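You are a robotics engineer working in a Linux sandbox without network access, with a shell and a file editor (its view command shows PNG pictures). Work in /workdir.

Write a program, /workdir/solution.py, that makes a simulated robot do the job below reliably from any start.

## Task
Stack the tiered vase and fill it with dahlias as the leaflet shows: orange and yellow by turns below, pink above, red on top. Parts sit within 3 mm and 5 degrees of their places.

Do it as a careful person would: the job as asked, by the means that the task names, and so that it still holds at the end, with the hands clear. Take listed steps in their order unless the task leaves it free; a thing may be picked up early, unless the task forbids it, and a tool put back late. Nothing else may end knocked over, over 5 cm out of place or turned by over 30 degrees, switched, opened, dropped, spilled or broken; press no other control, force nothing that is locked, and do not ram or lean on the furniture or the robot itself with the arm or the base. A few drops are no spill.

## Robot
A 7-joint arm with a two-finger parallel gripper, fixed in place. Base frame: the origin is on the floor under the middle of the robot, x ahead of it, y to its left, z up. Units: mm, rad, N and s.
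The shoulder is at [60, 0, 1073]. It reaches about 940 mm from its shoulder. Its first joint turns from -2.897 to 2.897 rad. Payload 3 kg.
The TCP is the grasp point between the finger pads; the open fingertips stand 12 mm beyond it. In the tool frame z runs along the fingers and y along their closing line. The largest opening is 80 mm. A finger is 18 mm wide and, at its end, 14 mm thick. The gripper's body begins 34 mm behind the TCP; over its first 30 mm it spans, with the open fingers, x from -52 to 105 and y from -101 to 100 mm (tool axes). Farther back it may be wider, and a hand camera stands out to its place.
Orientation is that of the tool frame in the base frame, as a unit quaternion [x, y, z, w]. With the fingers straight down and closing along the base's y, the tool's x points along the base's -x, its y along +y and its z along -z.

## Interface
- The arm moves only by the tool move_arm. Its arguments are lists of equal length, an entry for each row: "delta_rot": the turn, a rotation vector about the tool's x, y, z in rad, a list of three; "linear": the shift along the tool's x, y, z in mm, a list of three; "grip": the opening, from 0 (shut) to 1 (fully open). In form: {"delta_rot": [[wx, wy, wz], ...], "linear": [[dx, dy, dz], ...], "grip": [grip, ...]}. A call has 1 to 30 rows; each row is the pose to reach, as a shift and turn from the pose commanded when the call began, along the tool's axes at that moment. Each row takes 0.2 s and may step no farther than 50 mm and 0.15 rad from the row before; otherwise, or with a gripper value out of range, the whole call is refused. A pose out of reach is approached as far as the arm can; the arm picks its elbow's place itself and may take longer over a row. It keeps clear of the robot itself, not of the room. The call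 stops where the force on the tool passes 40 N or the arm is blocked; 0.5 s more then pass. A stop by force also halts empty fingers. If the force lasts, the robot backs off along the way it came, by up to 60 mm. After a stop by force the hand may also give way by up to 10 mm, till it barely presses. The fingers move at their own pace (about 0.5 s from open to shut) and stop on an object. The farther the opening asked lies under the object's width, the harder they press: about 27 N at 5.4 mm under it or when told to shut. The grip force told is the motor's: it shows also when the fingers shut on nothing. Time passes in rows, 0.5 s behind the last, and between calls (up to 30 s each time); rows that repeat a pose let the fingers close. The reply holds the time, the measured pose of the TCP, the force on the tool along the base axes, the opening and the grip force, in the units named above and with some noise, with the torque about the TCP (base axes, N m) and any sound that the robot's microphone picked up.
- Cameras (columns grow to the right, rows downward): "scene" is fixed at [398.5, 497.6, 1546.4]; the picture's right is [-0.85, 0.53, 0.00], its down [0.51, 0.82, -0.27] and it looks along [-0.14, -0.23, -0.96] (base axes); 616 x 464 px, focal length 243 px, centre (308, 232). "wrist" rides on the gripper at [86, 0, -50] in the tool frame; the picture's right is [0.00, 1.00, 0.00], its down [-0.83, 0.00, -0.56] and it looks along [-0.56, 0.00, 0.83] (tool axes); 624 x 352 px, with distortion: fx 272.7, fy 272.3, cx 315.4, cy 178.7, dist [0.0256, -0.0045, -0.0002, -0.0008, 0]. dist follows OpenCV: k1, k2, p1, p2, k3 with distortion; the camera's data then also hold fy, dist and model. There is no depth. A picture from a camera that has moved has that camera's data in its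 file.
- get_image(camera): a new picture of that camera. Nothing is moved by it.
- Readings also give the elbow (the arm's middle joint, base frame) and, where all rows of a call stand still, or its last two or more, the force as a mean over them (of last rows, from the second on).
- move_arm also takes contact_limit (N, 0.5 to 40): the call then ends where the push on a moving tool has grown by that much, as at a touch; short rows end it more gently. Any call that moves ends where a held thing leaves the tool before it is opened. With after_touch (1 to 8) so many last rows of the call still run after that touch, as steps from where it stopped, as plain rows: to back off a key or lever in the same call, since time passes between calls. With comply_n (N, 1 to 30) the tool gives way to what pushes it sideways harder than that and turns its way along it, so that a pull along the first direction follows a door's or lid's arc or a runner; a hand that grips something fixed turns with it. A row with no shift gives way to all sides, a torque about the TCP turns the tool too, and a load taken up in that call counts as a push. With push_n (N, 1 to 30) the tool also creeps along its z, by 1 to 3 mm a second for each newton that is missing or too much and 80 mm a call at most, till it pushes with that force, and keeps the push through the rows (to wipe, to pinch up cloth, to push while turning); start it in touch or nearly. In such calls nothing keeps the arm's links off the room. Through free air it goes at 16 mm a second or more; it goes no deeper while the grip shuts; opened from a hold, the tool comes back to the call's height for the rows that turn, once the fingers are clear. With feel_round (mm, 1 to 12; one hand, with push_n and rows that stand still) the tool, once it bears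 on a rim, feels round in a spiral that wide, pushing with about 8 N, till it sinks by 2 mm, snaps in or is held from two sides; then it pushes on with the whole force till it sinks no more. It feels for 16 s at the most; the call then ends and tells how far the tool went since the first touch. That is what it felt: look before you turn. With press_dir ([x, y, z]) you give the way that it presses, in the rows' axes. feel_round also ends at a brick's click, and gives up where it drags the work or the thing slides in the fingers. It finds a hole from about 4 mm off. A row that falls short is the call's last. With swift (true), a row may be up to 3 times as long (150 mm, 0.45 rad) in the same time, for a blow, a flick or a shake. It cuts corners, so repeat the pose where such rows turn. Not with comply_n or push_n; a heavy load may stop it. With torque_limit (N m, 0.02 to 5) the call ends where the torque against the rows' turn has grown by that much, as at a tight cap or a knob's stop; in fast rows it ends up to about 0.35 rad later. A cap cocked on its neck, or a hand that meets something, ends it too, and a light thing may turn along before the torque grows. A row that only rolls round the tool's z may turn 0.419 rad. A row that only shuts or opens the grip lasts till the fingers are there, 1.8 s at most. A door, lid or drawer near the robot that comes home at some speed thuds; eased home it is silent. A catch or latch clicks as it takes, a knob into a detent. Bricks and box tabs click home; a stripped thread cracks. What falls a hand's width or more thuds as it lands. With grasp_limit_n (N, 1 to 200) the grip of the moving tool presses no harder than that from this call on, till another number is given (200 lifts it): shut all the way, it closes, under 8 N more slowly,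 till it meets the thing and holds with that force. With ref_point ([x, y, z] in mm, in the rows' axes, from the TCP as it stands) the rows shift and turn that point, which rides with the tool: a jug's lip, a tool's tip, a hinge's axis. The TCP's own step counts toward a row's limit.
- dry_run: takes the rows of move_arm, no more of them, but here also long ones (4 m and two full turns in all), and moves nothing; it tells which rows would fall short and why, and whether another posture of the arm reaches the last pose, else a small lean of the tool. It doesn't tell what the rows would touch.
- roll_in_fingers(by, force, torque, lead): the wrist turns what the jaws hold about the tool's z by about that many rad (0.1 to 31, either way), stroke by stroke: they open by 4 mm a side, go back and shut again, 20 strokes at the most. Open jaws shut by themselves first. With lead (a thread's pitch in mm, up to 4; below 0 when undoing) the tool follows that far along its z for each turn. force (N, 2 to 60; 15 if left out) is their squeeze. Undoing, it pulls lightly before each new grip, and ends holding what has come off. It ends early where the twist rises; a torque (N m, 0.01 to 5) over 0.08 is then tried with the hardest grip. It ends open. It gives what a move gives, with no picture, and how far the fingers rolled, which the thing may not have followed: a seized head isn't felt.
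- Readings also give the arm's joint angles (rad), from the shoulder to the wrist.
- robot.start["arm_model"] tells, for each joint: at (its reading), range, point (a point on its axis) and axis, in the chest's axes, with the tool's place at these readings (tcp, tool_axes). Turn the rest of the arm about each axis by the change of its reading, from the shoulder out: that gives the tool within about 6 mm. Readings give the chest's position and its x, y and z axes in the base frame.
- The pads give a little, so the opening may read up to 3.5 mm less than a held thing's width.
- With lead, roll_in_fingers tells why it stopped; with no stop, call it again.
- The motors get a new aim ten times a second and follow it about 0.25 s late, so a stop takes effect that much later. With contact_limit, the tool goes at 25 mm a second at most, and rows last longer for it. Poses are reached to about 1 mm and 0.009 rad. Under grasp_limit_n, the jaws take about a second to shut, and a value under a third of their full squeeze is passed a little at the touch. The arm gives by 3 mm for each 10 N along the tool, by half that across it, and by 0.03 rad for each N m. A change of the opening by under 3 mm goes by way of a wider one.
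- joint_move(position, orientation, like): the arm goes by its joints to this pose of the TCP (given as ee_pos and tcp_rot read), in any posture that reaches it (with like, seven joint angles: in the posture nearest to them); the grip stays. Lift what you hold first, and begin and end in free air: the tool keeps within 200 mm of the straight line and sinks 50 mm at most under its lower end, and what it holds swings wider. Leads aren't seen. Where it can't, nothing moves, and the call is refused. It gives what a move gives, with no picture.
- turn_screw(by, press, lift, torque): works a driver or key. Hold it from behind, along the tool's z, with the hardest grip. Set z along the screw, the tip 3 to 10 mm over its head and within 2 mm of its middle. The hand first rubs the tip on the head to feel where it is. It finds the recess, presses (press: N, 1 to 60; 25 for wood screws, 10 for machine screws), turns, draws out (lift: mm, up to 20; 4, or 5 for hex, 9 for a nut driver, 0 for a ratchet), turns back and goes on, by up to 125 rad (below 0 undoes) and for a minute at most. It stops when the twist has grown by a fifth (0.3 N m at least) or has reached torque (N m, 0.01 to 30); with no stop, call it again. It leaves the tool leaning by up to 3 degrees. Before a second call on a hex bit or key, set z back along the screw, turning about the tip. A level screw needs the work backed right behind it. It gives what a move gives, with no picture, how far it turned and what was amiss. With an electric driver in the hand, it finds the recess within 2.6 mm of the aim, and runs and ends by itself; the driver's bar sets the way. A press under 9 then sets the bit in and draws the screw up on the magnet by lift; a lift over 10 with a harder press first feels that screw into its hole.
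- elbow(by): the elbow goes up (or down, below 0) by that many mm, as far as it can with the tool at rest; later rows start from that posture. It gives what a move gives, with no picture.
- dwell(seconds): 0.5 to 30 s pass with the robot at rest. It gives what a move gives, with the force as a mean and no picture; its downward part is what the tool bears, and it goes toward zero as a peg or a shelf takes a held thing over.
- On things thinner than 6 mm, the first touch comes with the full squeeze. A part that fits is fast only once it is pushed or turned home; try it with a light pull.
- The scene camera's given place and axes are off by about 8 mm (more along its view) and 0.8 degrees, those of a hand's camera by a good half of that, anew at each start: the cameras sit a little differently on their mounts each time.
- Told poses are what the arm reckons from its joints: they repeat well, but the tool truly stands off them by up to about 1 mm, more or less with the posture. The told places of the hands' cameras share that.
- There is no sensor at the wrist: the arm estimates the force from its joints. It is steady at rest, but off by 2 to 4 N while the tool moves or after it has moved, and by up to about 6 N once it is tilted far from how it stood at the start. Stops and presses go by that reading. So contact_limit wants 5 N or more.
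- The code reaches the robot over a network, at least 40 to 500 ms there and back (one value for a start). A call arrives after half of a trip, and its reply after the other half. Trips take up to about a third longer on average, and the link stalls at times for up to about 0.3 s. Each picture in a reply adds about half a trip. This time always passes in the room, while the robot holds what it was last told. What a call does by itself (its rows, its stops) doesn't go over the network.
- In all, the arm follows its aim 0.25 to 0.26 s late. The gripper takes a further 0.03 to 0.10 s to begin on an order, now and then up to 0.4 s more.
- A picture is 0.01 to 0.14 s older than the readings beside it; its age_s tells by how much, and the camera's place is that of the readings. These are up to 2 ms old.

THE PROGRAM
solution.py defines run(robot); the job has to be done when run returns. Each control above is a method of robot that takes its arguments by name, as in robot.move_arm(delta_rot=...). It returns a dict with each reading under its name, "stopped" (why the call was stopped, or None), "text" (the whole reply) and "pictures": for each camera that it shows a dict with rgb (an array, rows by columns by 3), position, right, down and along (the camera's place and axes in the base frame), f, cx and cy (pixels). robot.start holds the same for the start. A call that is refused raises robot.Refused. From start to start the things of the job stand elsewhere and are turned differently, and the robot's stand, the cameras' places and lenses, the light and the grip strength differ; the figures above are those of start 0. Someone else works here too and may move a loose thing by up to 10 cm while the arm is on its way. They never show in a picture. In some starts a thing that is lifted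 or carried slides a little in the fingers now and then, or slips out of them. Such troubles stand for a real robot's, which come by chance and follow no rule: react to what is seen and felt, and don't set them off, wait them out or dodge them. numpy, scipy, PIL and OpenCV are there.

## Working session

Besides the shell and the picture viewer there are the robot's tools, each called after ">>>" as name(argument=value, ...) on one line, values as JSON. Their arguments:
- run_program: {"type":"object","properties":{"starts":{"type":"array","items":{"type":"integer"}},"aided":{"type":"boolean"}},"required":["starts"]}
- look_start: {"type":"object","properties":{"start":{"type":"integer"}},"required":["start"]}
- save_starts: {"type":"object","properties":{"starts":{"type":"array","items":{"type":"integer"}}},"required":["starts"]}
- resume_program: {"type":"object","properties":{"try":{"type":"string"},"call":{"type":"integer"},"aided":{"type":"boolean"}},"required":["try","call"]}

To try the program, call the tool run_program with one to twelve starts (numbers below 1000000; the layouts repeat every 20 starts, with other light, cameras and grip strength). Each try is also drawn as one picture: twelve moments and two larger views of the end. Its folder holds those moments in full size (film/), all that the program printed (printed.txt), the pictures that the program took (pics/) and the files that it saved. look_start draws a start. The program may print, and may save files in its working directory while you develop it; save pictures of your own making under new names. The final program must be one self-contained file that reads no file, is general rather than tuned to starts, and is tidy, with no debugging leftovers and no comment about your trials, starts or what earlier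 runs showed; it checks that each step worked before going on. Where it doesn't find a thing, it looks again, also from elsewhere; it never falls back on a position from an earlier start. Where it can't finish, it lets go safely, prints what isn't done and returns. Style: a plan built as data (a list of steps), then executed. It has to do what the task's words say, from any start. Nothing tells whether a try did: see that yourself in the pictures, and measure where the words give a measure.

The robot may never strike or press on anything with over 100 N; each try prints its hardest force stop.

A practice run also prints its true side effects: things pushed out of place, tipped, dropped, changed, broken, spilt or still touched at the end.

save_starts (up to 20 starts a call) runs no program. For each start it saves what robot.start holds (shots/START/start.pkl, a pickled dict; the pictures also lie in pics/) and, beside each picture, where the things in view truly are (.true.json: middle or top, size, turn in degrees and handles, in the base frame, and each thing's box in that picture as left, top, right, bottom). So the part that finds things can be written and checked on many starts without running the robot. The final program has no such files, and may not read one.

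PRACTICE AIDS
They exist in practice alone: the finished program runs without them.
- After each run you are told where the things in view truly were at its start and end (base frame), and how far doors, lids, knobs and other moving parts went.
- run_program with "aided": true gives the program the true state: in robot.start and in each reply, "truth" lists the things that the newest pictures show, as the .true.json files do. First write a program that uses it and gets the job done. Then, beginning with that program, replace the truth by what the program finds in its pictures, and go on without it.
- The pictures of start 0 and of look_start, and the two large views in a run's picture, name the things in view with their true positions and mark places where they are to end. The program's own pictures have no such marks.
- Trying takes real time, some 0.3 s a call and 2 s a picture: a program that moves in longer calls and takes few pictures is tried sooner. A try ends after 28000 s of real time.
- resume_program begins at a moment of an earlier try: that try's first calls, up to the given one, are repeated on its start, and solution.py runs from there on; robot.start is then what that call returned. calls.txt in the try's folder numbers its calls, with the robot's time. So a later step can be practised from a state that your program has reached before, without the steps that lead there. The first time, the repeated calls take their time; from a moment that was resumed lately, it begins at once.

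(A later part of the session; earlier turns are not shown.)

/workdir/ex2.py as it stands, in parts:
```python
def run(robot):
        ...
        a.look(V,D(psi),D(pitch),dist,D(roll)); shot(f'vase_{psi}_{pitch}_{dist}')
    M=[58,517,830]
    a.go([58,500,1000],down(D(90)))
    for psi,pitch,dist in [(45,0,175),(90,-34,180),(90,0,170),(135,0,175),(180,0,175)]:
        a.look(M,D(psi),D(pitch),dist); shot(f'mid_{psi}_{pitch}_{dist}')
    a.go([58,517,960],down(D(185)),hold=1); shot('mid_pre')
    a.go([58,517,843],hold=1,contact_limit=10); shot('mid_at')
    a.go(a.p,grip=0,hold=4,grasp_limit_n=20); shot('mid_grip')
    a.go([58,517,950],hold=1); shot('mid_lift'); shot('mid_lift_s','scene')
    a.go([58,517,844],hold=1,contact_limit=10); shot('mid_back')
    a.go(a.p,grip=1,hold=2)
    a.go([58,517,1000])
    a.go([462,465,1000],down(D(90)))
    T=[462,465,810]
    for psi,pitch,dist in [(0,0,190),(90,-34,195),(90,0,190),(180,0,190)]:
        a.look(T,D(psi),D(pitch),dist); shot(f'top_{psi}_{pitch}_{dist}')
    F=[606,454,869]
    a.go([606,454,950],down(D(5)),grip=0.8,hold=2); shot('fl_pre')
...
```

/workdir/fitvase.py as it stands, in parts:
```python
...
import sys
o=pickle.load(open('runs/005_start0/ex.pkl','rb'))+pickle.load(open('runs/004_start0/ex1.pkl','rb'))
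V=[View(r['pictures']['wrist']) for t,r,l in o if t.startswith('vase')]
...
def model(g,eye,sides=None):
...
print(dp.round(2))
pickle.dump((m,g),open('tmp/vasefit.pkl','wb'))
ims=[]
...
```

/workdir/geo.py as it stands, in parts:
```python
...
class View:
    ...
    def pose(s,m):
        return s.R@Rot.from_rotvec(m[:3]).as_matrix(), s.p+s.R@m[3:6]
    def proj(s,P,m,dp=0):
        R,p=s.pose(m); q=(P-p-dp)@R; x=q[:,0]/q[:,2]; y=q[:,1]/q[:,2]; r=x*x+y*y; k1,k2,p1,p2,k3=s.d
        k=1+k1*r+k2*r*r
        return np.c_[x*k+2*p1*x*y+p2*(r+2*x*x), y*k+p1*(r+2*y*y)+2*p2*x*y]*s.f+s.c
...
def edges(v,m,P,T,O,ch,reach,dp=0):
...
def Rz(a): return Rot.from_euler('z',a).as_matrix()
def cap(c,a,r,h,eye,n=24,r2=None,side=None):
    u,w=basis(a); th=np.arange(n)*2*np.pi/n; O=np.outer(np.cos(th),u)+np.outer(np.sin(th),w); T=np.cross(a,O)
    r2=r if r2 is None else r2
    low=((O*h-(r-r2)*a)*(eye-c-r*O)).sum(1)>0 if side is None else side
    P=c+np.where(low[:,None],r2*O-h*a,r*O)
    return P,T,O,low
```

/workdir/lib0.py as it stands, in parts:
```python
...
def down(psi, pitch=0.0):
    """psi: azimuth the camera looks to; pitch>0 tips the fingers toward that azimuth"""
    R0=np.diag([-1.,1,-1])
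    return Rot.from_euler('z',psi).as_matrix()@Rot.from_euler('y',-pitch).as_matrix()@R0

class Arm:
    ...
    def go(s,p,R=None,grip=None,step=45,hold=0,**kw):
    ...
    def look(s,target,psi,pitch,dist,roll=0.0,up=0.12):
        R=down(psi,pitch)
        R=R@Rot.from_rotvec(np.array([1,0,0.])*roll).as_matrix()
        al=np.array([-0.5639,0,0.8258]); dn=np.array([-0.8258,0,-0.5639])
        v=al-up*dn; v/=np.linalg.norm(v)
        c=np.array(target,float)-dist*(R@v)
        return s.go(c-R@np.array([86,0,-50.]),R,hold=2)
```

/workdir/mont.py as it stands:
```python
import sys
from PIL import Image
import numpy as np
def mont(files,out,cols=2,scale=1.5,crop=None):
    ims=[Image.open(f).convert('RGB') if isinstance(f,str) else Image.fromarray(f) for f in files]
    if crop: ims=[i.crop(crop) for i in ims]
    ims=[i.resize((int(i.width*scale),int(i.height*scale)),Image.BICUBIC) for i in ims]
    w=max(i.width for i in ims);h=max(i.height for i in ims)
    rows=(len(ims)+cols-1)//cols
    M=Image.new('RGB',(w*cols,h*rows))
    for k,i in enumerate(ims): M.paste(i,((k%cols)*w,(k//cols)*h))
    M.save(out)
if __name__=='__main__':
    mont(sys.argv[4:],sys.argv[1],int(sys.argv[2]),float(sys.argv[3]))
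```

View /workdir/tmp/a.png

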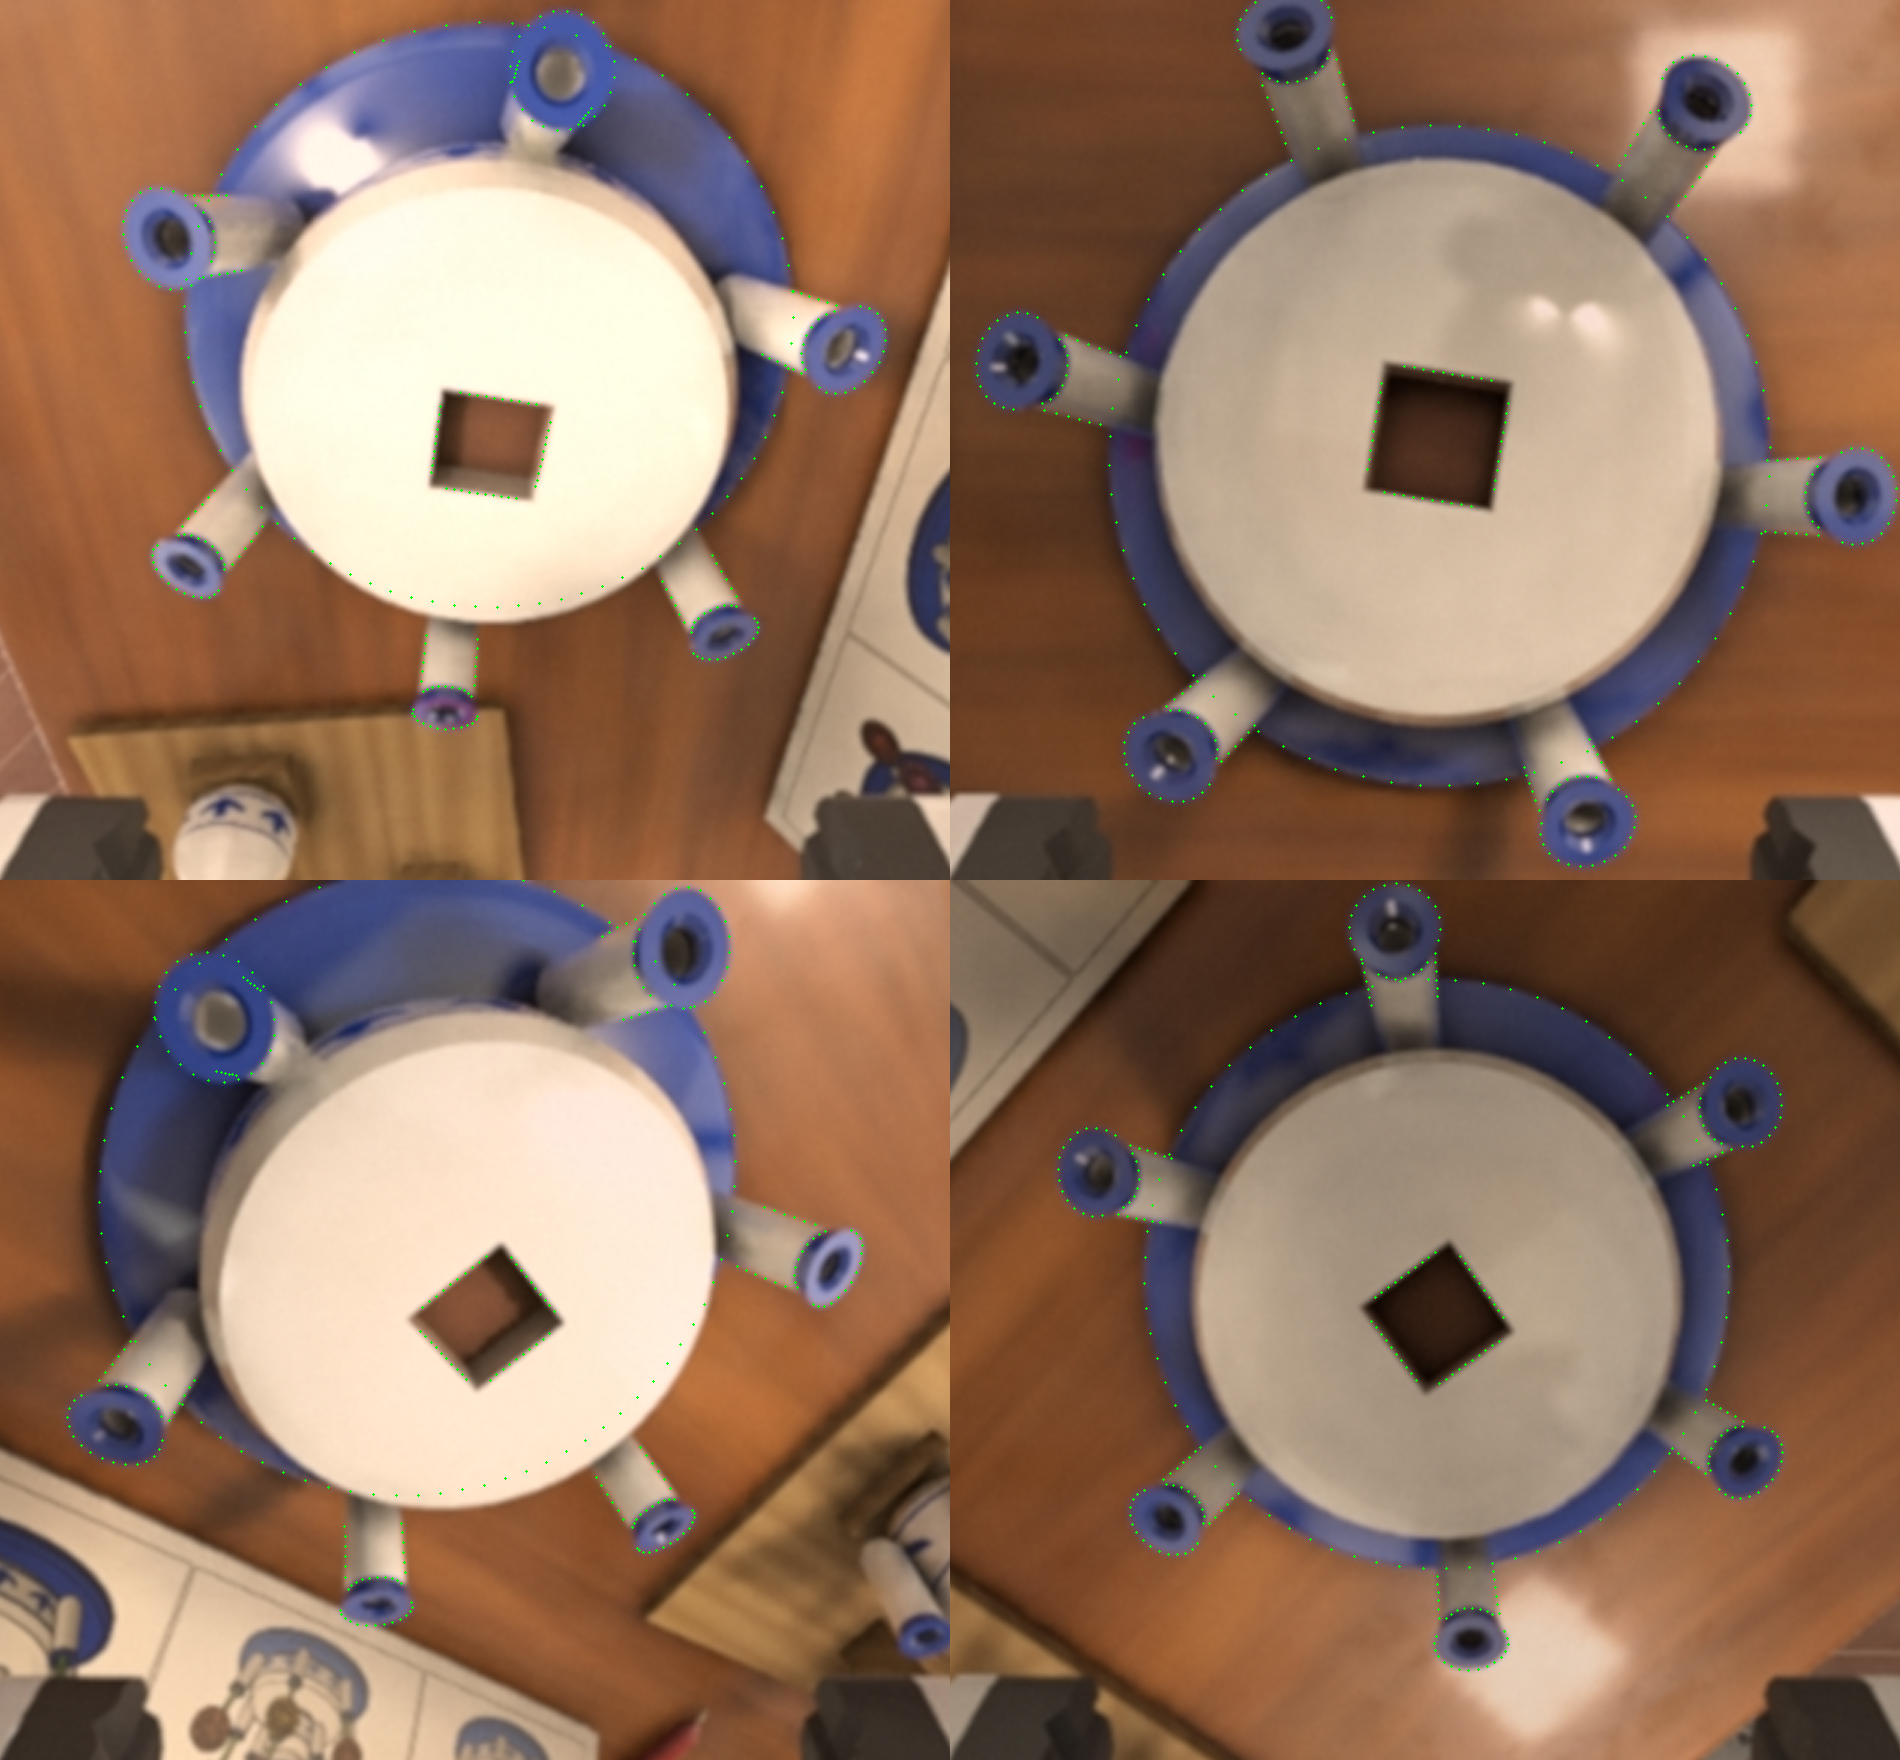

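```bash
cd /workdir
cat > ex3.py <<'EOF'
def run(robot):
    a=Arm(robot); out=[]
    def shot(tag,cam='wrist'):
        r=robot.get_image(camera=cam)
        out.append((tag,r,a.last)); print(tag,a.last['ee_pos'],a.last['joint angles'],a.last['finger_gap'],a.last['wrist_force'],a.last['elbow'])
    D=np.radians
    def show(tag):
        p,R=a.p.copy(),a.R.copy()
        a.go([300,380,1200],down(D(5)))
        a.go([395,465,1420],down(D(5),D(85)),hold=2); shot(tag+'_show','scene'); shot(tag+'_showw')
        a.go([300,380,1200],down(D(5)))
        a.go(p,R)
    a.go([300,400,1050],down(D(90)))
    a.go([58.5,517,960],down(D(95)),hold=1); shot('mid_pre')
    a.go([58.5,517,843],hold=1,contact_limit=10); shot('mid_at')
    a.go(a.p,grip=0,hold=4,grasp_limit_n=200); shot('mid_grip')
    a.go([58.5,517,1000],hold=1); shot('mid_lift')
    show('mid')
    a.go([283.6,561.3,930],down(D(90-9.1)),hold=2); shot('mid_over')
    a.go([283.6,561.3,892],hold=2); shot('mid_over2')
    a.go([283.6,561.3,860],contact_limit=6); shot('mid_in')
    a.go(a.p,grip=0.7,hold=2); shot('mid_rel')
    a.go([283.6,561.3,1000],hold=2); shot('mid_done')
    a.go([462.5,465,930],down(D(5)),grip=0.8,hold=2); shot('top_pre')
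    a.go([462.5,465,900],hold=2); shot('top_pre2')
    a.go([462.5,465,820],hold=1,contact_limit=10); shot('top_at')
    a.go(a.p,grip=0,hold=4); shot('top_grip')
    a.go([462.5,465,1000],hold=1); shot('top_lift')
    show('top')
    a.go([283.6,561.3,1000],down(D(90-9.1)),hold=2); shot('top_over')
    a.go([283.6,561.3,945],hold=2); shot('top_over2')
    a.go([283.6,561.3,900],contact_limit=6); shot('top_in')
    a.go(a.p,grip=0.7,hold=2); shot('top_rel')
    a.go([283.6,561.3,1030],grip=1,hold=2); shot('top_done')
    V=[283,561,870]
    for psi,pitch,dist,roll in [(0,0,200,0),(90,-34,200,0),(90,20,220,0),(180,0,200,0)]:
        a.look(V,D(psi),D(pitch),dist,D(roll)); shot(f'all_{psi}_{pitch}_{dist}')
    pickle.dump(out,open('ex.pkl','wb'))
EOF
cat lib0.py ex3.py > solution.py
```

```text
(no output)
```

>>> run_program(starts=[0], aided=true)

```text
start 0: the program ran to its end; ended at 102 s after 59 calls; force stops 0; side effects: none; picture: runs/006_start0/film.png
truly, at the start (base frame, mm): tiered vase middle [283.0, 561.0, 793.0], turned -9.0 degrees; spouted tier middle [58.0, 517.0, 811.0], turned 5.0 degrees; top tier middle [462.0, 465.0, 798.0], turned 5.0 degrees; orange dahlia middle [531.0, 534.0, 829.0], turned 5.0 degrees; yellow dahlia middle [-139.0, 470.0, 829.0], turned 5.0 degrees; orange dahlia middle [-82.0, 566.0, 829.0], turned 5.0 degrees; yellow dahlia middle [606.0, 454.0, 829.0], turned 5.0 degrees; orange dahlia middle [672.0, 460.0, 829.0], turned 5.0 degrees; yellow dahlia middle [-148.0, 560.0, 829.0], turned 5.0 degrees; pink dahlia middle [-16.0, 572.0, 829.0], turned 5.0 degrees; pink dahlia middle [-72.0, 480.0, 829.0], turned 5.0 degrees; pink dahlia middle [662.0, 546.0, 829.0], turned 5.0 degrees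; pink dahlia middle [539.0, 444.0, 829.0], turned 5.0 degrees; red dahlia middle [598.0, 544.0, 829.0], turned 5.0 degrees
truly, at the end (base frame, mm): tiered vase middle [283.0, 561.0, 793.0], turned -9.0 degrees; spouted tier middle [283.0, 561.0, 842.0], turned -10.0 degrees; top tier middle [288.0, 663.0, 780.0], turned -87.0 degrees; orange dahlia middle [531.0, 534.0, 829.0], turned 5.0 degrees; orange dahlia middle [-82.0, 566.0, 829.0], turned 5.0 degrees; yellow dahlia middle [606.0, 454.0, 829.0], turned 5.0 degrees; orange dahlia middle [672.0, 462.0, 829.0], turned 5.0 degrees; yellow dahlia middle [-148.0, 560.0, 829.0], turned 5.0 degrees; pink dahlia middle [-16.0, 572.0, 829.0], turned 5.0 degrees; pink dahlia middle [-72.0, 480.0, 829.0], turned 5.0 degrees; pink dahlia middle [662.0, 546.0, 829.0], turned 5.0 degrees; pink dahlia middle [539.0, 444.0, 829.0], turned 5.0 degrees; red dahlia middle [598.0, 545.0, 829.0], turned 5.0 degrees; leaflet middle [277.0, 782.0, 893.0], turned -1.0 degrees; short dahlia rack middle [560.0, 494.0, 781.0], turned 5.0 degrees; long dahlia rack middle [-29.0, 528.0, 781.0], turned 5.0 degrees
0.7, -1.3] [179.1, 175.9, 1321.0]
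mid_rel [283.7, 560.7, 874.2] [0.84, 0.463, 0.361, 2.012, -0.246, 0.707, -0.061] 55.9 [0.2, -1.2, 0.4] [179.1, 175.9, 1321.0]
mid_done [283.2, 561.6, 1000.2] [0.791, 0.26, 0.428, 1.944, -0.131, 0.963, -0.136] 55.9 [-0.3, -2.1, -0.1] [143.9, 133.0, 1359.0]
top_pre [462.1, 464.6, 930.5] [0.716, 0.365, 0.15, 1.962, -0.07, 0.817, 0.815] 63.9 [-1.5, -0.8, 1.0] [195.0, 133.0, 1339.0]
top_pre2 [461.8, 464.9, 900.3] [0.719, 0.415, 0.145, 1.972, -0.082, 0.756, 0.822] 63.9 [0.5, -0.9, 0.2] [204.1, 141.8, 1328.9]
top_at [461.8, 464.7, 820.6] [0.735, 0.569, 0.124, 1.967, -0.112, 0.607, 0.843] 63.9 [0.3, -0.8, 1.5] [231.1, 168.0, 1295.0]
top_grip [464.0, 466.3, 829.8] [0.737, 0.557, 0.124, 1.962, -0.113, 0.623, 0.845] 21.0 [-2.0, -5.2, 16.0] [227.9, 166.0, 1298.0]
top_lift [461.7, 464.3, 1000.4] [0.707, 0.271, 0.162, 1.902, -0.052, 0.974, 0.805] 20.1 [-0.2, -1.1, -0.9] [175.0, 116.1, 1356.0]
top_show [394.2, 465.6, 1420.0] [0.389, -0.36, 0.644, 1.946, -1.312, 0.899, 1.607] 20.1 [0.1, 0.2, 0.7] [-4.9, 26.9, 1391.9]
top_showw [394.2, 465.6, 1420.0] [0.389, -0.36, 0.644, 1.946, -1.312, 0.899, 1.607] 20.1 [0.1, 0.2, 0.7] [-4.9, 26.9, 1391.9]
top_over [283.1, 561.9, 1000.2] [0.764, 0.264, 0.456, 1.944, -0.141, 0.962, -0.115] 19.9 [1.4, -1.6, -0.6] [146.1, 132.9, 1359.0]
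top_over2 [283.8, 562.3, 945.9] [0.817, 0.339, 0.396, 1.988, -0.173, 0.843, -0.096] 19.9 [0.4, 0.7, 3.9] [157.9, 151.1, 1346.0]
stopped stopped in row 1: the force on the tool changed by as much as was asked; the commanded pose now lies on the row's line, as far along as the tool got
top_in [283.7, 562.1, 945.9] [0.817, 0.339, 0.396, 1.986, -0.173, 0.848, -0.096] 19.9 [-0.2, 0.3, 3.0] [157.9, 151.1, 1346.0]
top_rel [283.8, 562.3, 945.8] [0.817, 0.339, 0.396, 1.986, -0.175, 0.846, -0.096] 55.9 [0.0, -0.4, 1.8] [157.9, 151.1, 1346.0]
top_done [283.2, 560.7, 1030.1] [0.792, 0.22, 0.426, 1.915, -0.106, 1.026, -0.14] 80.0 [-1.1, -1.3, 0.4] [136.1, 124.9, 1364.9]
all_0_0_200 [276.9, 560.8, 996.8] [0.92, 0.244, 0.298, 1.96, -0.082, 0.949, 1.253] 80.0 [1.3, -2.3, -0.2] [132.9, 135.9, 1361.0]
all_90_-34_200 [282.7, 626.8, 979.2] [1.122, 1.012, 0.387, 0.742, -0.443, 2.012, -0.206] 80.0 [0.6, -1.9, 0.5] [166.0, 291.2, 1175.9]
all_90_20_220 [283.1, 496.3, 1000.4] [0.52, -0.037, 0.621, 2.403, 0.37, 0.475, -0.737] 80.0 [-0.4, 1.0, 0.8] [83.9, 68.8, 1391.0]
all_180_0_200 [289.0, 560.4, 996.9] [0.569, 0.309, 0.658, 1.934, -0.223, 0.977, -1.815] 80.0 [-0.2, -1.8, 0.0] [165.9, 127.9, 1354.0]
```

```bash
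cd /workdir; cut -c1-200 runs/006_start0/printed.txt | head -12; python3 -c "
import pickle
from mont import mont
o=pickle.load(open('runs/006_start0/ex.pkl','rb'))
P={t:list(r['pictures'].values())[0]['rgb'] for t,r,l in o}
mont([P[k] for k in ['mid_over','mid_over2','mid_in','top_pre2','top_at','top_grip','top_lift','top_over','top_over2']],'tmp/a.png',3,1)
mont([P[k] for k in ['mid_show','top_show']],'tmp/b.png',2,1.5)
for t,r,l in o:
    print(t,[(x['name'],x['centre'],x['yaw'],x['tilt'],x['foot_top_z']) for x in r['truth'] if x['name'].endswith('tier')])
"
```

```text
mid_pre [58.5, 516.7, 960.0] [0.953, 0.075, 0.623, 2.304, -0.065, 0.784, -0.038] 80.0 [0.3, -0.1, 0.5] [73.1, 102.0, 1382.8]
mid_at [58.1, 516.8, 843.0] [1.035, 0.358, 0.508, 2.327, -0.346, 0.529, 0.161] 80.0 [-2.0, 0.8, 1.0] [116.1, 174.0, 1343.9]
mid_grip [58.2, 516.7, 843.1] [1.035, 0.358, 0.508, 2.327, -0.346, 0.529, 0.159] 35.9 [-1.4, 0.6, 0.7] [116.1, 174.0, 1343.9]
mid_lift [57.8, 516.7, 999.3] [0.92, -0.005, 0.656, 2.271, 0.005, 0.876, -0.087] 35.9 [0.7, -1.0, -1.1] [58.8, 81.1, 1389.1]
mid_show [394.8, 465.1, 1419.8] [0.023, -0.513, 0.866, 1.965, -1.096, 0.719, 1.532] 35.9 [0.9, 0.2, -0.6] [-50.0, 60.0, 1373.9]
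mid_showw [394.8, 465.1, 1419.8] [0.023, -0.513, 0.866, 1.965, -1.096, 0.719, 1.532] 35.9 [0.9, 0.2, -0.6] [-50.0, 60.0, 1373.9]
mid_over [283.7, 561.6, 930.1] [0.785, 0.368, 0.426, 1.997, -0.206, 0.817, -0.087] 35.9 [-2.0, -0.5, -1.3] [166.0, 154.1, 1341.0]
mid_over2 [283.3, 560.7, 891.9] [0.801, 0.435, 0.405, 2.012, -0.248, 0.742, -0.059] 35.9 [0.8, -0.1, -1.0] [177.0, 166.9, 1328.0]
stopped stopped in row 1: the force on the tool changed by as much as was asked; the commanded pose now lies on the row's line, as far along as the tool got
mid_in [283.7, 560.7, 874.2] [0.84, 0.463, 0.361, 2.012, -0.244, 0.707, -0.063] 35.9 [0.1, -0.7, -1.3] [179.1, 175.9, 1321.0]
mid_rel [283.7, 560.7, 874.2] [0.84, 0.463, 0.361, 2.012, -0.246, 0.707, -0.061] 55.9 [0.2, -1.2, 0.4] [179.1, 175.9, 1321.0]
mid_done [283.2, 561.6, 1000.2] [0.791, 0.26, 0.428, 1.944, -0.131, 0.963, -0.136] 55.9 [-0.3, -2.1, -0.1] [143.9, 133.0, 1359.0]
mid_pre [('spouted tier', [58.0, 517.0, 811.0], 5.0, 0, [769.0, 853.0]), ('top tier', [462.0, 465.0, 798.0], 5.0, 0, [769.0, 826.0])]
mid_at [('spouted tier', [58.0, 517.0, 811.0], 5.0, 0, [769.0, 853.0]), ('top tier', [462.0, 465.0, 798.0], 5.0, 0, [769.0, 826.0])]
mid_grip [('spouted tier', [58.0, 517.0, 811.0], 5.0, 0, [769.0, 853.0]), ('top tier', [462.0, 465.0, 798.0], 5.0, 0, [769.0, 826.0])]
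mid_lift [('spouted tier', [58.0, 517.0, 967.0], 5.0, 0, [925.0, 1009.0]), ('top tier', [462.0, 465.0, 798.0], 5.0, 0, [769.0, 826.0])]
mid_show [('spouted tier', [426.0, 468.0, 1417.0], -85.0, 85, [1374.0, 1459.0])]
mid_showw [('spouted tier', [426.0, 468.0, 1417.0], -85.0, 85, [1374.0, 1459.0])]
mid_over [('spouted tier', [283.0, 562.0, 898.0], -8.0, 0, [856.0, 940.0]), ('top tier', [462.0, 465.0, 798.0], 5.0, 0, [769.0, 826.0])]
mid_over2 [('spouted tier', [283.0, 561.0, 860.0], -8.0, 0, [818.0, 902.0])]
mid_in [('spouted tier', [283.0, 561.0, 842.0], -8.0, 0, [800.0, 884.0])]
mid_rel [('spouted tier', [283.0, 561.0, 842.0], -8.0, 0, [800.0, 884.0])]
mid_done [('spouted tier', [283.0, 561.0, 842.0], -8.0, 0, [800.0, 884.0]), ('top tier', [462.0, 465.0, 798.0], 5.0, 0, [769.0, 826.0])]
top_pre [('spouted tier', [283.0, 561.0, 842.0], -8.0, 0, [800.0, 884.0]), ('top tier', [462.0, 465.0, 798.0], 5.0, 0, [769.0, 826.0])]
top_pre2 [('spouted tier', [283.0, 561.0, 842.0], -8.0, 0, [800.0, 884.0]), ('top tier', [462.0, 465.0, 798.0], 5.0, 0, [769.0, 826.0])]
top_at [('spouted tier', [283.0, 561.0, 842.0], -8.0, 0, [800.0, 884.0]), ('top tier', [462.0, 465.0, 798.0], 5.0, 0, [769.0, 826.0])]
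top_grip [('spouted tier', [283.0, 561.0, 842.0], -8.0, 0, [800.0, 884.0]), ('top tier', [463.0, 467.0, 798.0], 5.0, 0, [769.0, 826.0])]
top_lift [('spouted tier', [283.0, 561.0, 842.0], -8.0, 0, [800.0, 884.0]), ('top tier', [461.0, 465.0, 967.0], 5.0, 0, [938.0, 996.0])]
top_show [('spouted tier', [283.0, 561.0, 842.0], -8.0, 0, [800.0, 884.0]), ('top tier', [427.0, 469.0, 1416.0], 4.0, 85, [1393.0, 1440.0])]
top_showw [('spouted tier', [283.0, 561.0, 842.0], -8.0, 0, [800.0, 884.0]), ('top tier', [427.0, 469.0, 1416.0], 4.0, 85, [1393.0, 1440.0])]
top_over [('spouted tier', [283.0, 561.0, 842.0], -8.0, 0, [800.0, 884.0]), ('top tier', [281.0, 555.0, 967.0], 80.0, 3, [937.0, 997.0])]
top_over2 [('spouted tier', [283.0, 561.0, 842.0], -8.0, 0, [800.0, 884.0]), ('top tier', [282.0, 556.0, 913.0], 80.0, 3, [883.0, 942.0])]
top_in [('spouted tier', [283.0, 561.0, 842.0], -8.0, 0, [800.0, 884.0]), ('top tier', [282.0, 555.0, 913.0], 80.0, 3, [883.0, 943.0])]
top_rel [('spouted tier', [283.0, 561.0, 842.0], -10.0, 0, [800.0, 884.0]), ('top tier', [288.0, 663.0, 780.0], -87.0, 90, [759.0, 801.0])]
top_done [('spouted tier', [283.0, 561.0, 842.0], -10.0, 0, [800.0, 884.0]), ('top tier', [288.0, 663.0, 780.0], -87.0, 90, [759.0, 801.0])]
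all_0_0_200 [('spouted tier', [283.0, 561.0, 842.0], -10.0, 0, [800.0, 884.0]), ('top tier', [288.0, 663.0, 780.0], -87.0, 90, [759.0, 801.0])]
all_90_-34_200 [('spouted tier', [283.0, 561.0, 842.0], -10.0, 0, [800.0, 884.0]), ('top tier', [288.0, 663.0, 780.0], -87.0, 90, [759.0, 801.0])]
all_90_20_220 [('spouted tier', [283.0, 561.0, 842.0], -10.0, 0, [800.0, 884.0]), ('top tier', [288.0, 663.0, 780.0], -87.0, 90, [759.0, 801.0])]
all_180_0_200 [('spouted tier', [283.0, 561.0, 842.0], -10.0, 0, [800.0, 884.0]), ('top tier', [288.0, 663.0, 780.0], -87.0, 90, [759.0, 801.0])]
```

View /workdir/tmp/a.png

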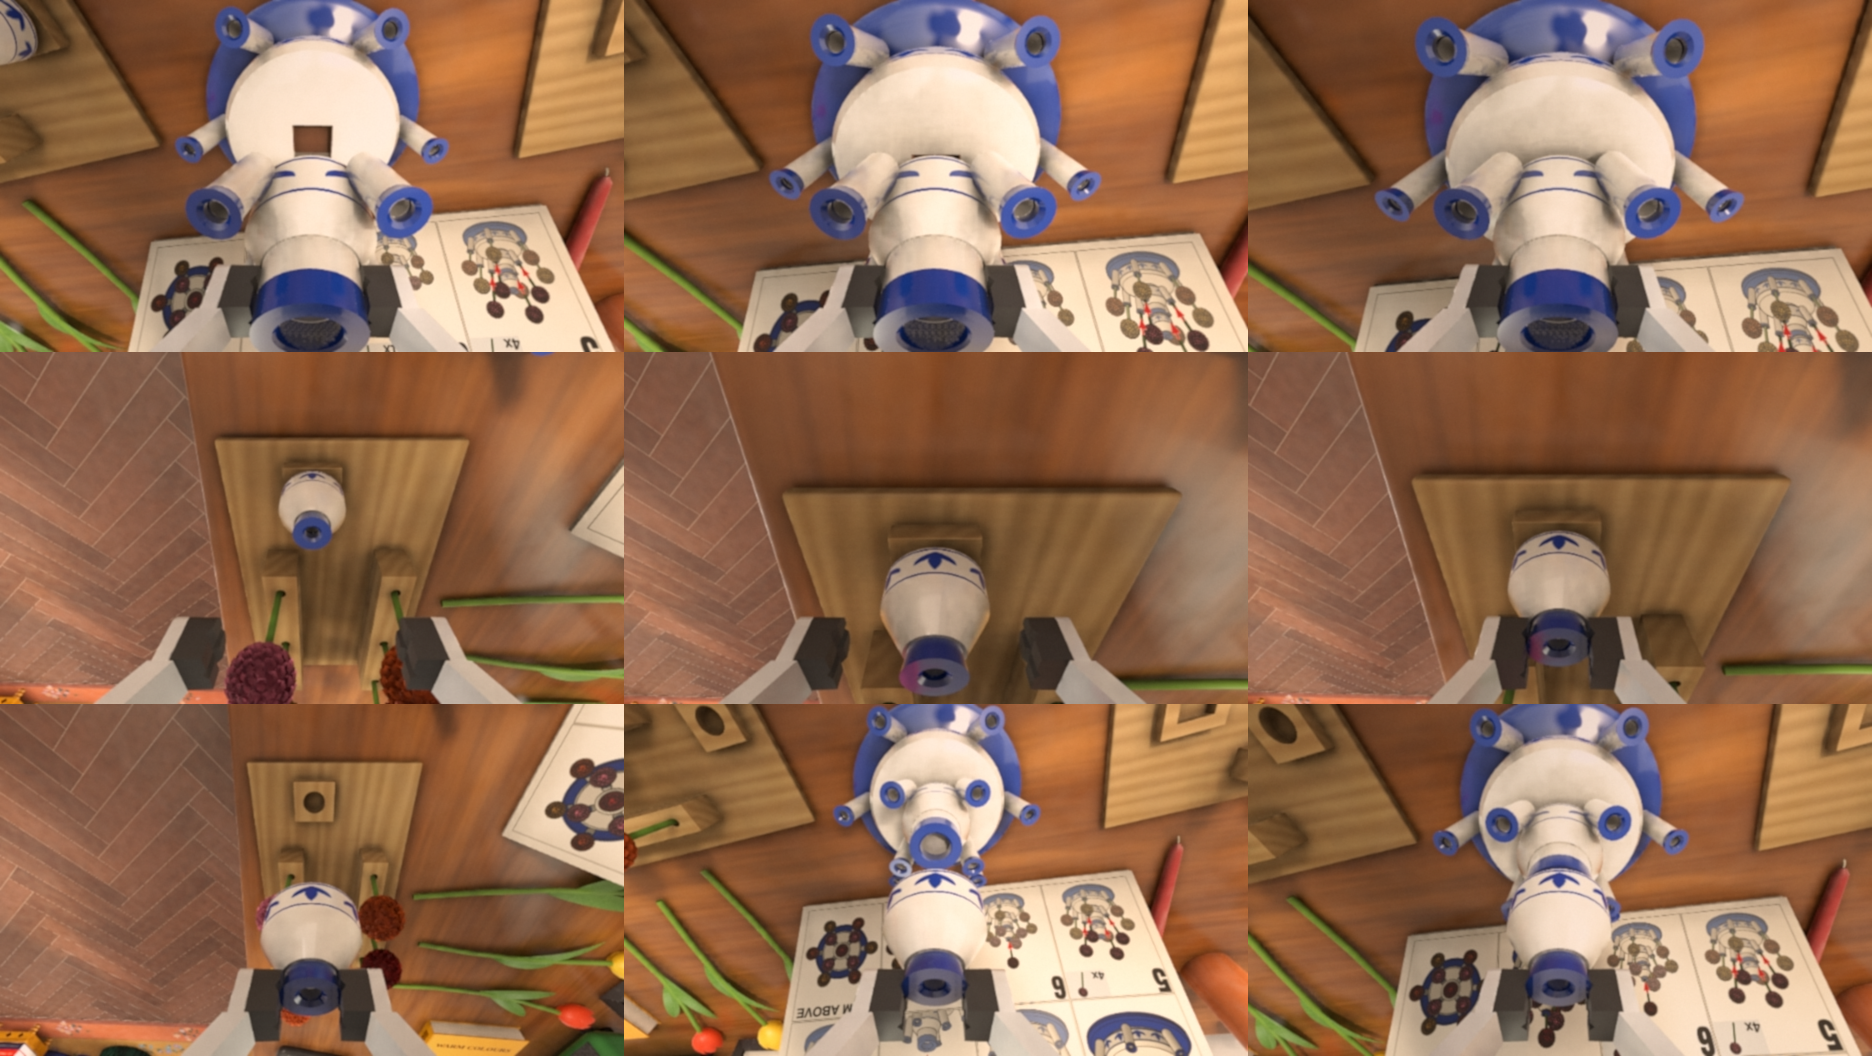

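View /workdir/tmp/b.png

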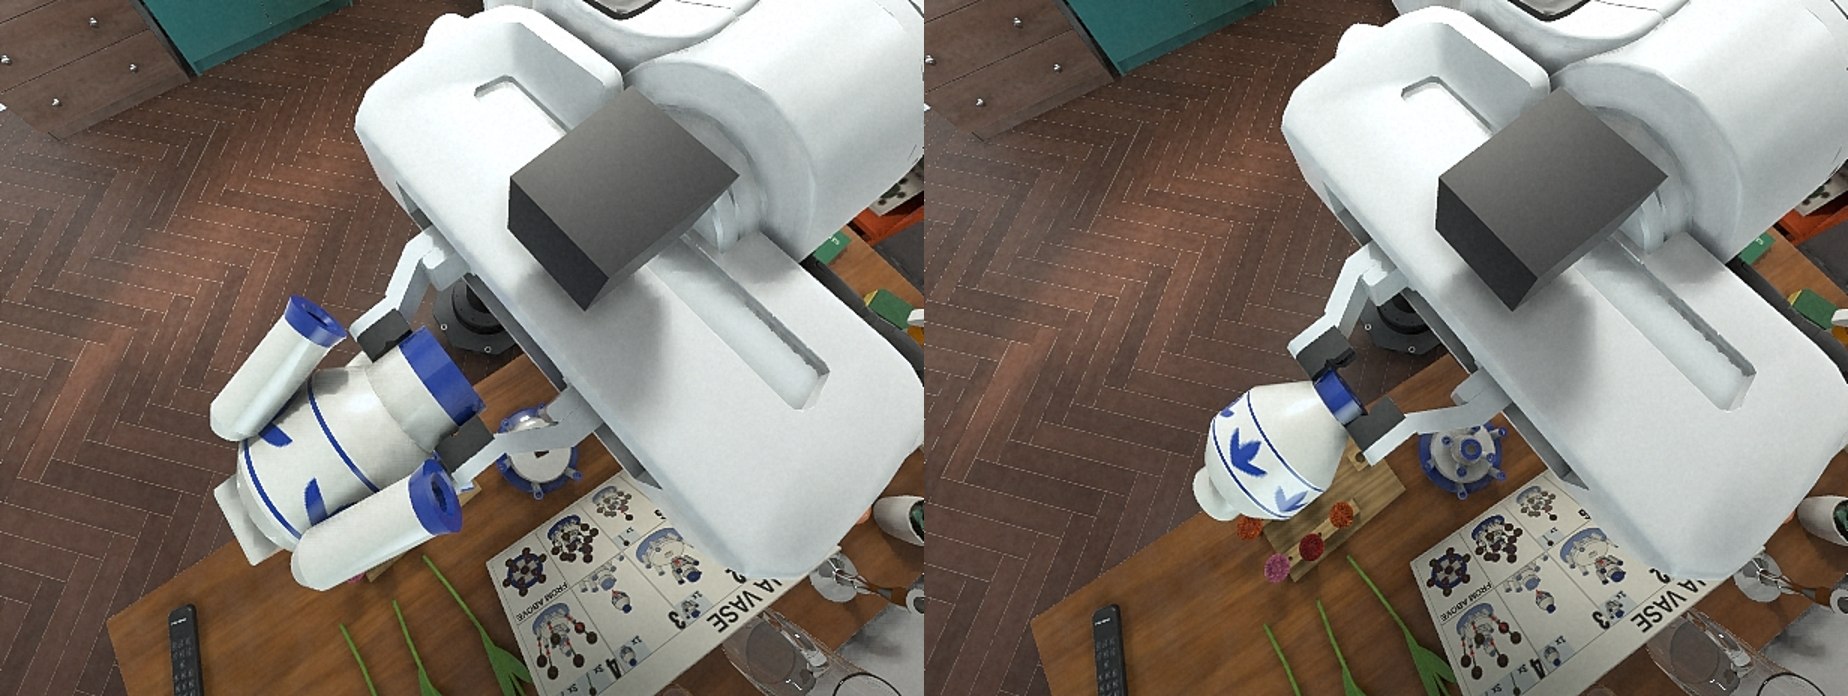

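```bash
cd /workdir
cat > fitmid.py <<'EOF'
from geo import *
from mont import mont
m,gv=pickle.load(open('tmp/vasefit.pkl','rb'))
o5=pickle.load(open('runs/005_start0/ex.pkl','rb'));o4=pickle.load(open('runs/004_start0/ex1.pkl','rb'));o6=pickle.load(open('runs/006_start0/ex.pkl','rb'))
Z=np.array([0,0,1.])
def fit(V,g0,model,out,crop):
    names=list(g0); NV=len(V)
    def unpack(x): return dict(zip(names,x[:len(names)])),x[len(names):].reshape(-1,3)
    x=np.r_[[g0[n] for n in names],np.zeros(3*NV)]; x0=x.copy()
    for it,reach in enumerate([8,6,5,4,3,2,2]):
        g,dp=unpack(x); obs=[]
        for v,d in zip(V,dp):
            eye=v.pose(m)[1]; M,S=model(g,eye)
            ob=[edges(v,m,P,T,O,ch,reach,d) for P,T,O,ch,nm in M]
            if it<2: ob=[(q,n,ok&(e[4]=='cap')) for (q,n,ok),e in zip(ob,M)]
            obs.append((eye,S,np.vstack([a[0] for a in ob]),np.vstack([a[1] for a in ob]),np.concatenate([a[2] for a in ob]),np.concatenate([[e[4]]*len(e[0]) for e in M])))
        def res(x):
            g,dp=unpack(x); r=[]
            for v,d,(eye,S,q,n,ok,nm) in zip(V,dp,obs):
                P=np.vstack([e[0] for e in model(g,eye,S)[0]])
                r.append((((v.proj(P,m,d)-q)*n).sum(1)-0.16*(nm=='cap'))[ok])
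            return np.r_[np.concatenate(r),(x-x0)[:len(names)]*(0.02 if it>1 else 0.5),dp.ravel()*0.7*(1 if it>2 else 5)]
        s=least_squares(res,x,loss='cauchy',f_scale=max(0.35,reach/6),x_scale='jac',max_nfev=8); x=s.x
    g,dp=unpack(x)
    print(np.median(abs(s.fun)).round(3),{k:round(float(np.degrees(v) if k in('yaw','tilt') else v),2) for k,v in g.items()})
    print(dp.round(2).tolist())
    ims=[]
    for v,d in list(zip(V,dp))[-6:]:
        im=cv2.resize(v.rgb.astype(np.uint8),None,fx=3,fy=3,interpolation=cv2.INTER_CUBIC)
        for e in model(g,v.pose(m)[1])[0]:
            for u in v.proj(e[0],m,d): cv2.circle(im,tuple(np.round(u*3+1).astype(int)),1,(0,255,0),-1)
        c=(v.proj(np.array([[g['x'],g['y'],g['zt']-25]]),m)[0]*3).astype(int); c=np.clip(c,crop,[1872-crop,1056-crop])
        ims.append(im[c[1]-crop:c[1]+crop,c[0]-crop:c[0]+crop])
    mont(ims,out,3,300/crop)
def mid(g,eye,sides=None):
    out=[];S=[]; R=Rz(g['yaw']); c0=np.array([g['x'],g['y'],0])
    for k in range(4):
        e=R@Rz(np.pi/4+k*np.pi/2)[:,0]; a=e*np.sin(g['tilt'])+Z*np.cos(g['tilt']); c=c0+e*g['rm']+Z*g['zm']
        P,T,O,low=cap(c,a,g['rc'],5,eye,r2=g['rc2'],side=None if sides is None else sides[k]); S.append(low)
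        out.append((P,T,O,'blue','cap'))
        w=np.cross(a,eye-c); w/=np.linalg.norm(w)
        for sg in (1,-1):
            P=c+sg*w*g['rtube']-np.outer(np.linspace(12,36,8),a)
            out.append((P,np.tile(a,(8,1)),np.tile(sg*w,(8,1)),'b','tube'))
    P,T,O,low=cap(c0+Z*g['zt'],Z,g['rn'],g['hn'],eye,n=48,side=None if sides is None else sides[4]); S.append(low); out.append((P,T,O,'blue','cap'))
    P,T,O,low=cap(c0+Z*g['zt'],Z,g['ri'],0,eye,n=36); k=(O@(eye-c0))>0 if sides is None else sides[5]; S.append(k); out.append((P[k],T[k],-O[k],'blue','in'))
    return out,S
def top(g,eye,sides=None):
    out=[];S=[]; c0=np.array([g['x'],g['y'],0])
    P,T,O,low=cap(c0+Z*g['zt'],Z,g['rn'],g['hn'],eye,n=36,side=None if sides is None else sides[0]); S.append(low); out.append((P,T,O,'blue','cap'))
    P,T,O,low=cap(c0+Z*g['zb'],Z,g['rb'],g['hb'],eye,n=48,r2=g['rb2'],side=None if sides is None else sides[1]); S.append(low); out.append((P,T,O,'b','belly'))
    return out,S
W=lambda r:View(r['pictures']['wrist'])
V=[W(r) for t,r,l in o5 if t.startswith('mid') and t not in('mid_grip','mid_lift','mid_lift_s','mid_back')]+[W(r) for t,r,l in o4 if t.startswith('mid')]+[W(r) for t,r,l in o6 if t in('mid_pre','mid_at')]
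fit(V,dict(x=58,y=517,yaw=np.radians(5),rm=41.7,zm=835,tilt=np.radians(17),rc=9.25,rc2=7.5,rtube=7.9,zt=853,rn=18,hn=9,ri=10.5),mid,'tmp/a.png',300)
V=[W(r) for t,r,l in o5 if t.startswith('top')]+[W(r) for t,r,l in o4 if t=='top']+[W(r) for t,r,l in o6 if t in('top_pre','top_pre2','top_at')]
fit(V,dict(x=462,y=465,zt=826.5,rn=10,hn=7,zb=799,rb=21,hb=12,rb2=19),top,'tmp/b.png',150)
EOF
time python3 fitmid.py
```

```text
0.164 {'x': 58.4, 'y': 516.98, 'yaw': 5.31, 'rm': 41.76, 'zm': 831.42, 'tilt': 13.94, 'rc': 9.19, 'rc2': 6.95, 'rtube': 7.86, 'zt': 853.38, 'rn': 18.06, 'hn': 10.51, 'ri': 10.77}
[[0.08, 0.01, -0.45], [-0.07, -0.25, 0.25], [0.08, 0.07, -0.2], [-0.09, -0.02, -0.04], [-0.08, -0.09, 0.21], [-0.46, -0.09, 0.11], [0.13, -0.08, 0.24], [0.03, 0.16, -0.04], [0.23, 0.35, -0.03], [-0.07, -0.11, -0.15], [0.18, 0.14, -0.01]]
0.123 {'x': 463.05, 'y': 465.13, 'zt': 827.44, 'rn': 10.99, 'hn': 0.42, 'zb': 802.58, 'rb': 21.21, 'hb': 15.56, 'rb2': 21.23}
[[-0.0, -0.04, 0.02], [0.02, -0.31, -0.54], [-0.18, 0.07, 0.12], [-0.05, -0.04, 0.16], [0.07, 0.02, 0.2], [-0.04, -0.1, -0.07], [-0.06, 0.16, 0.11], [0.3, 0.2, -0.48]]
real	0m22.448s
user	0m28.253s
sys	0m0.379s
```

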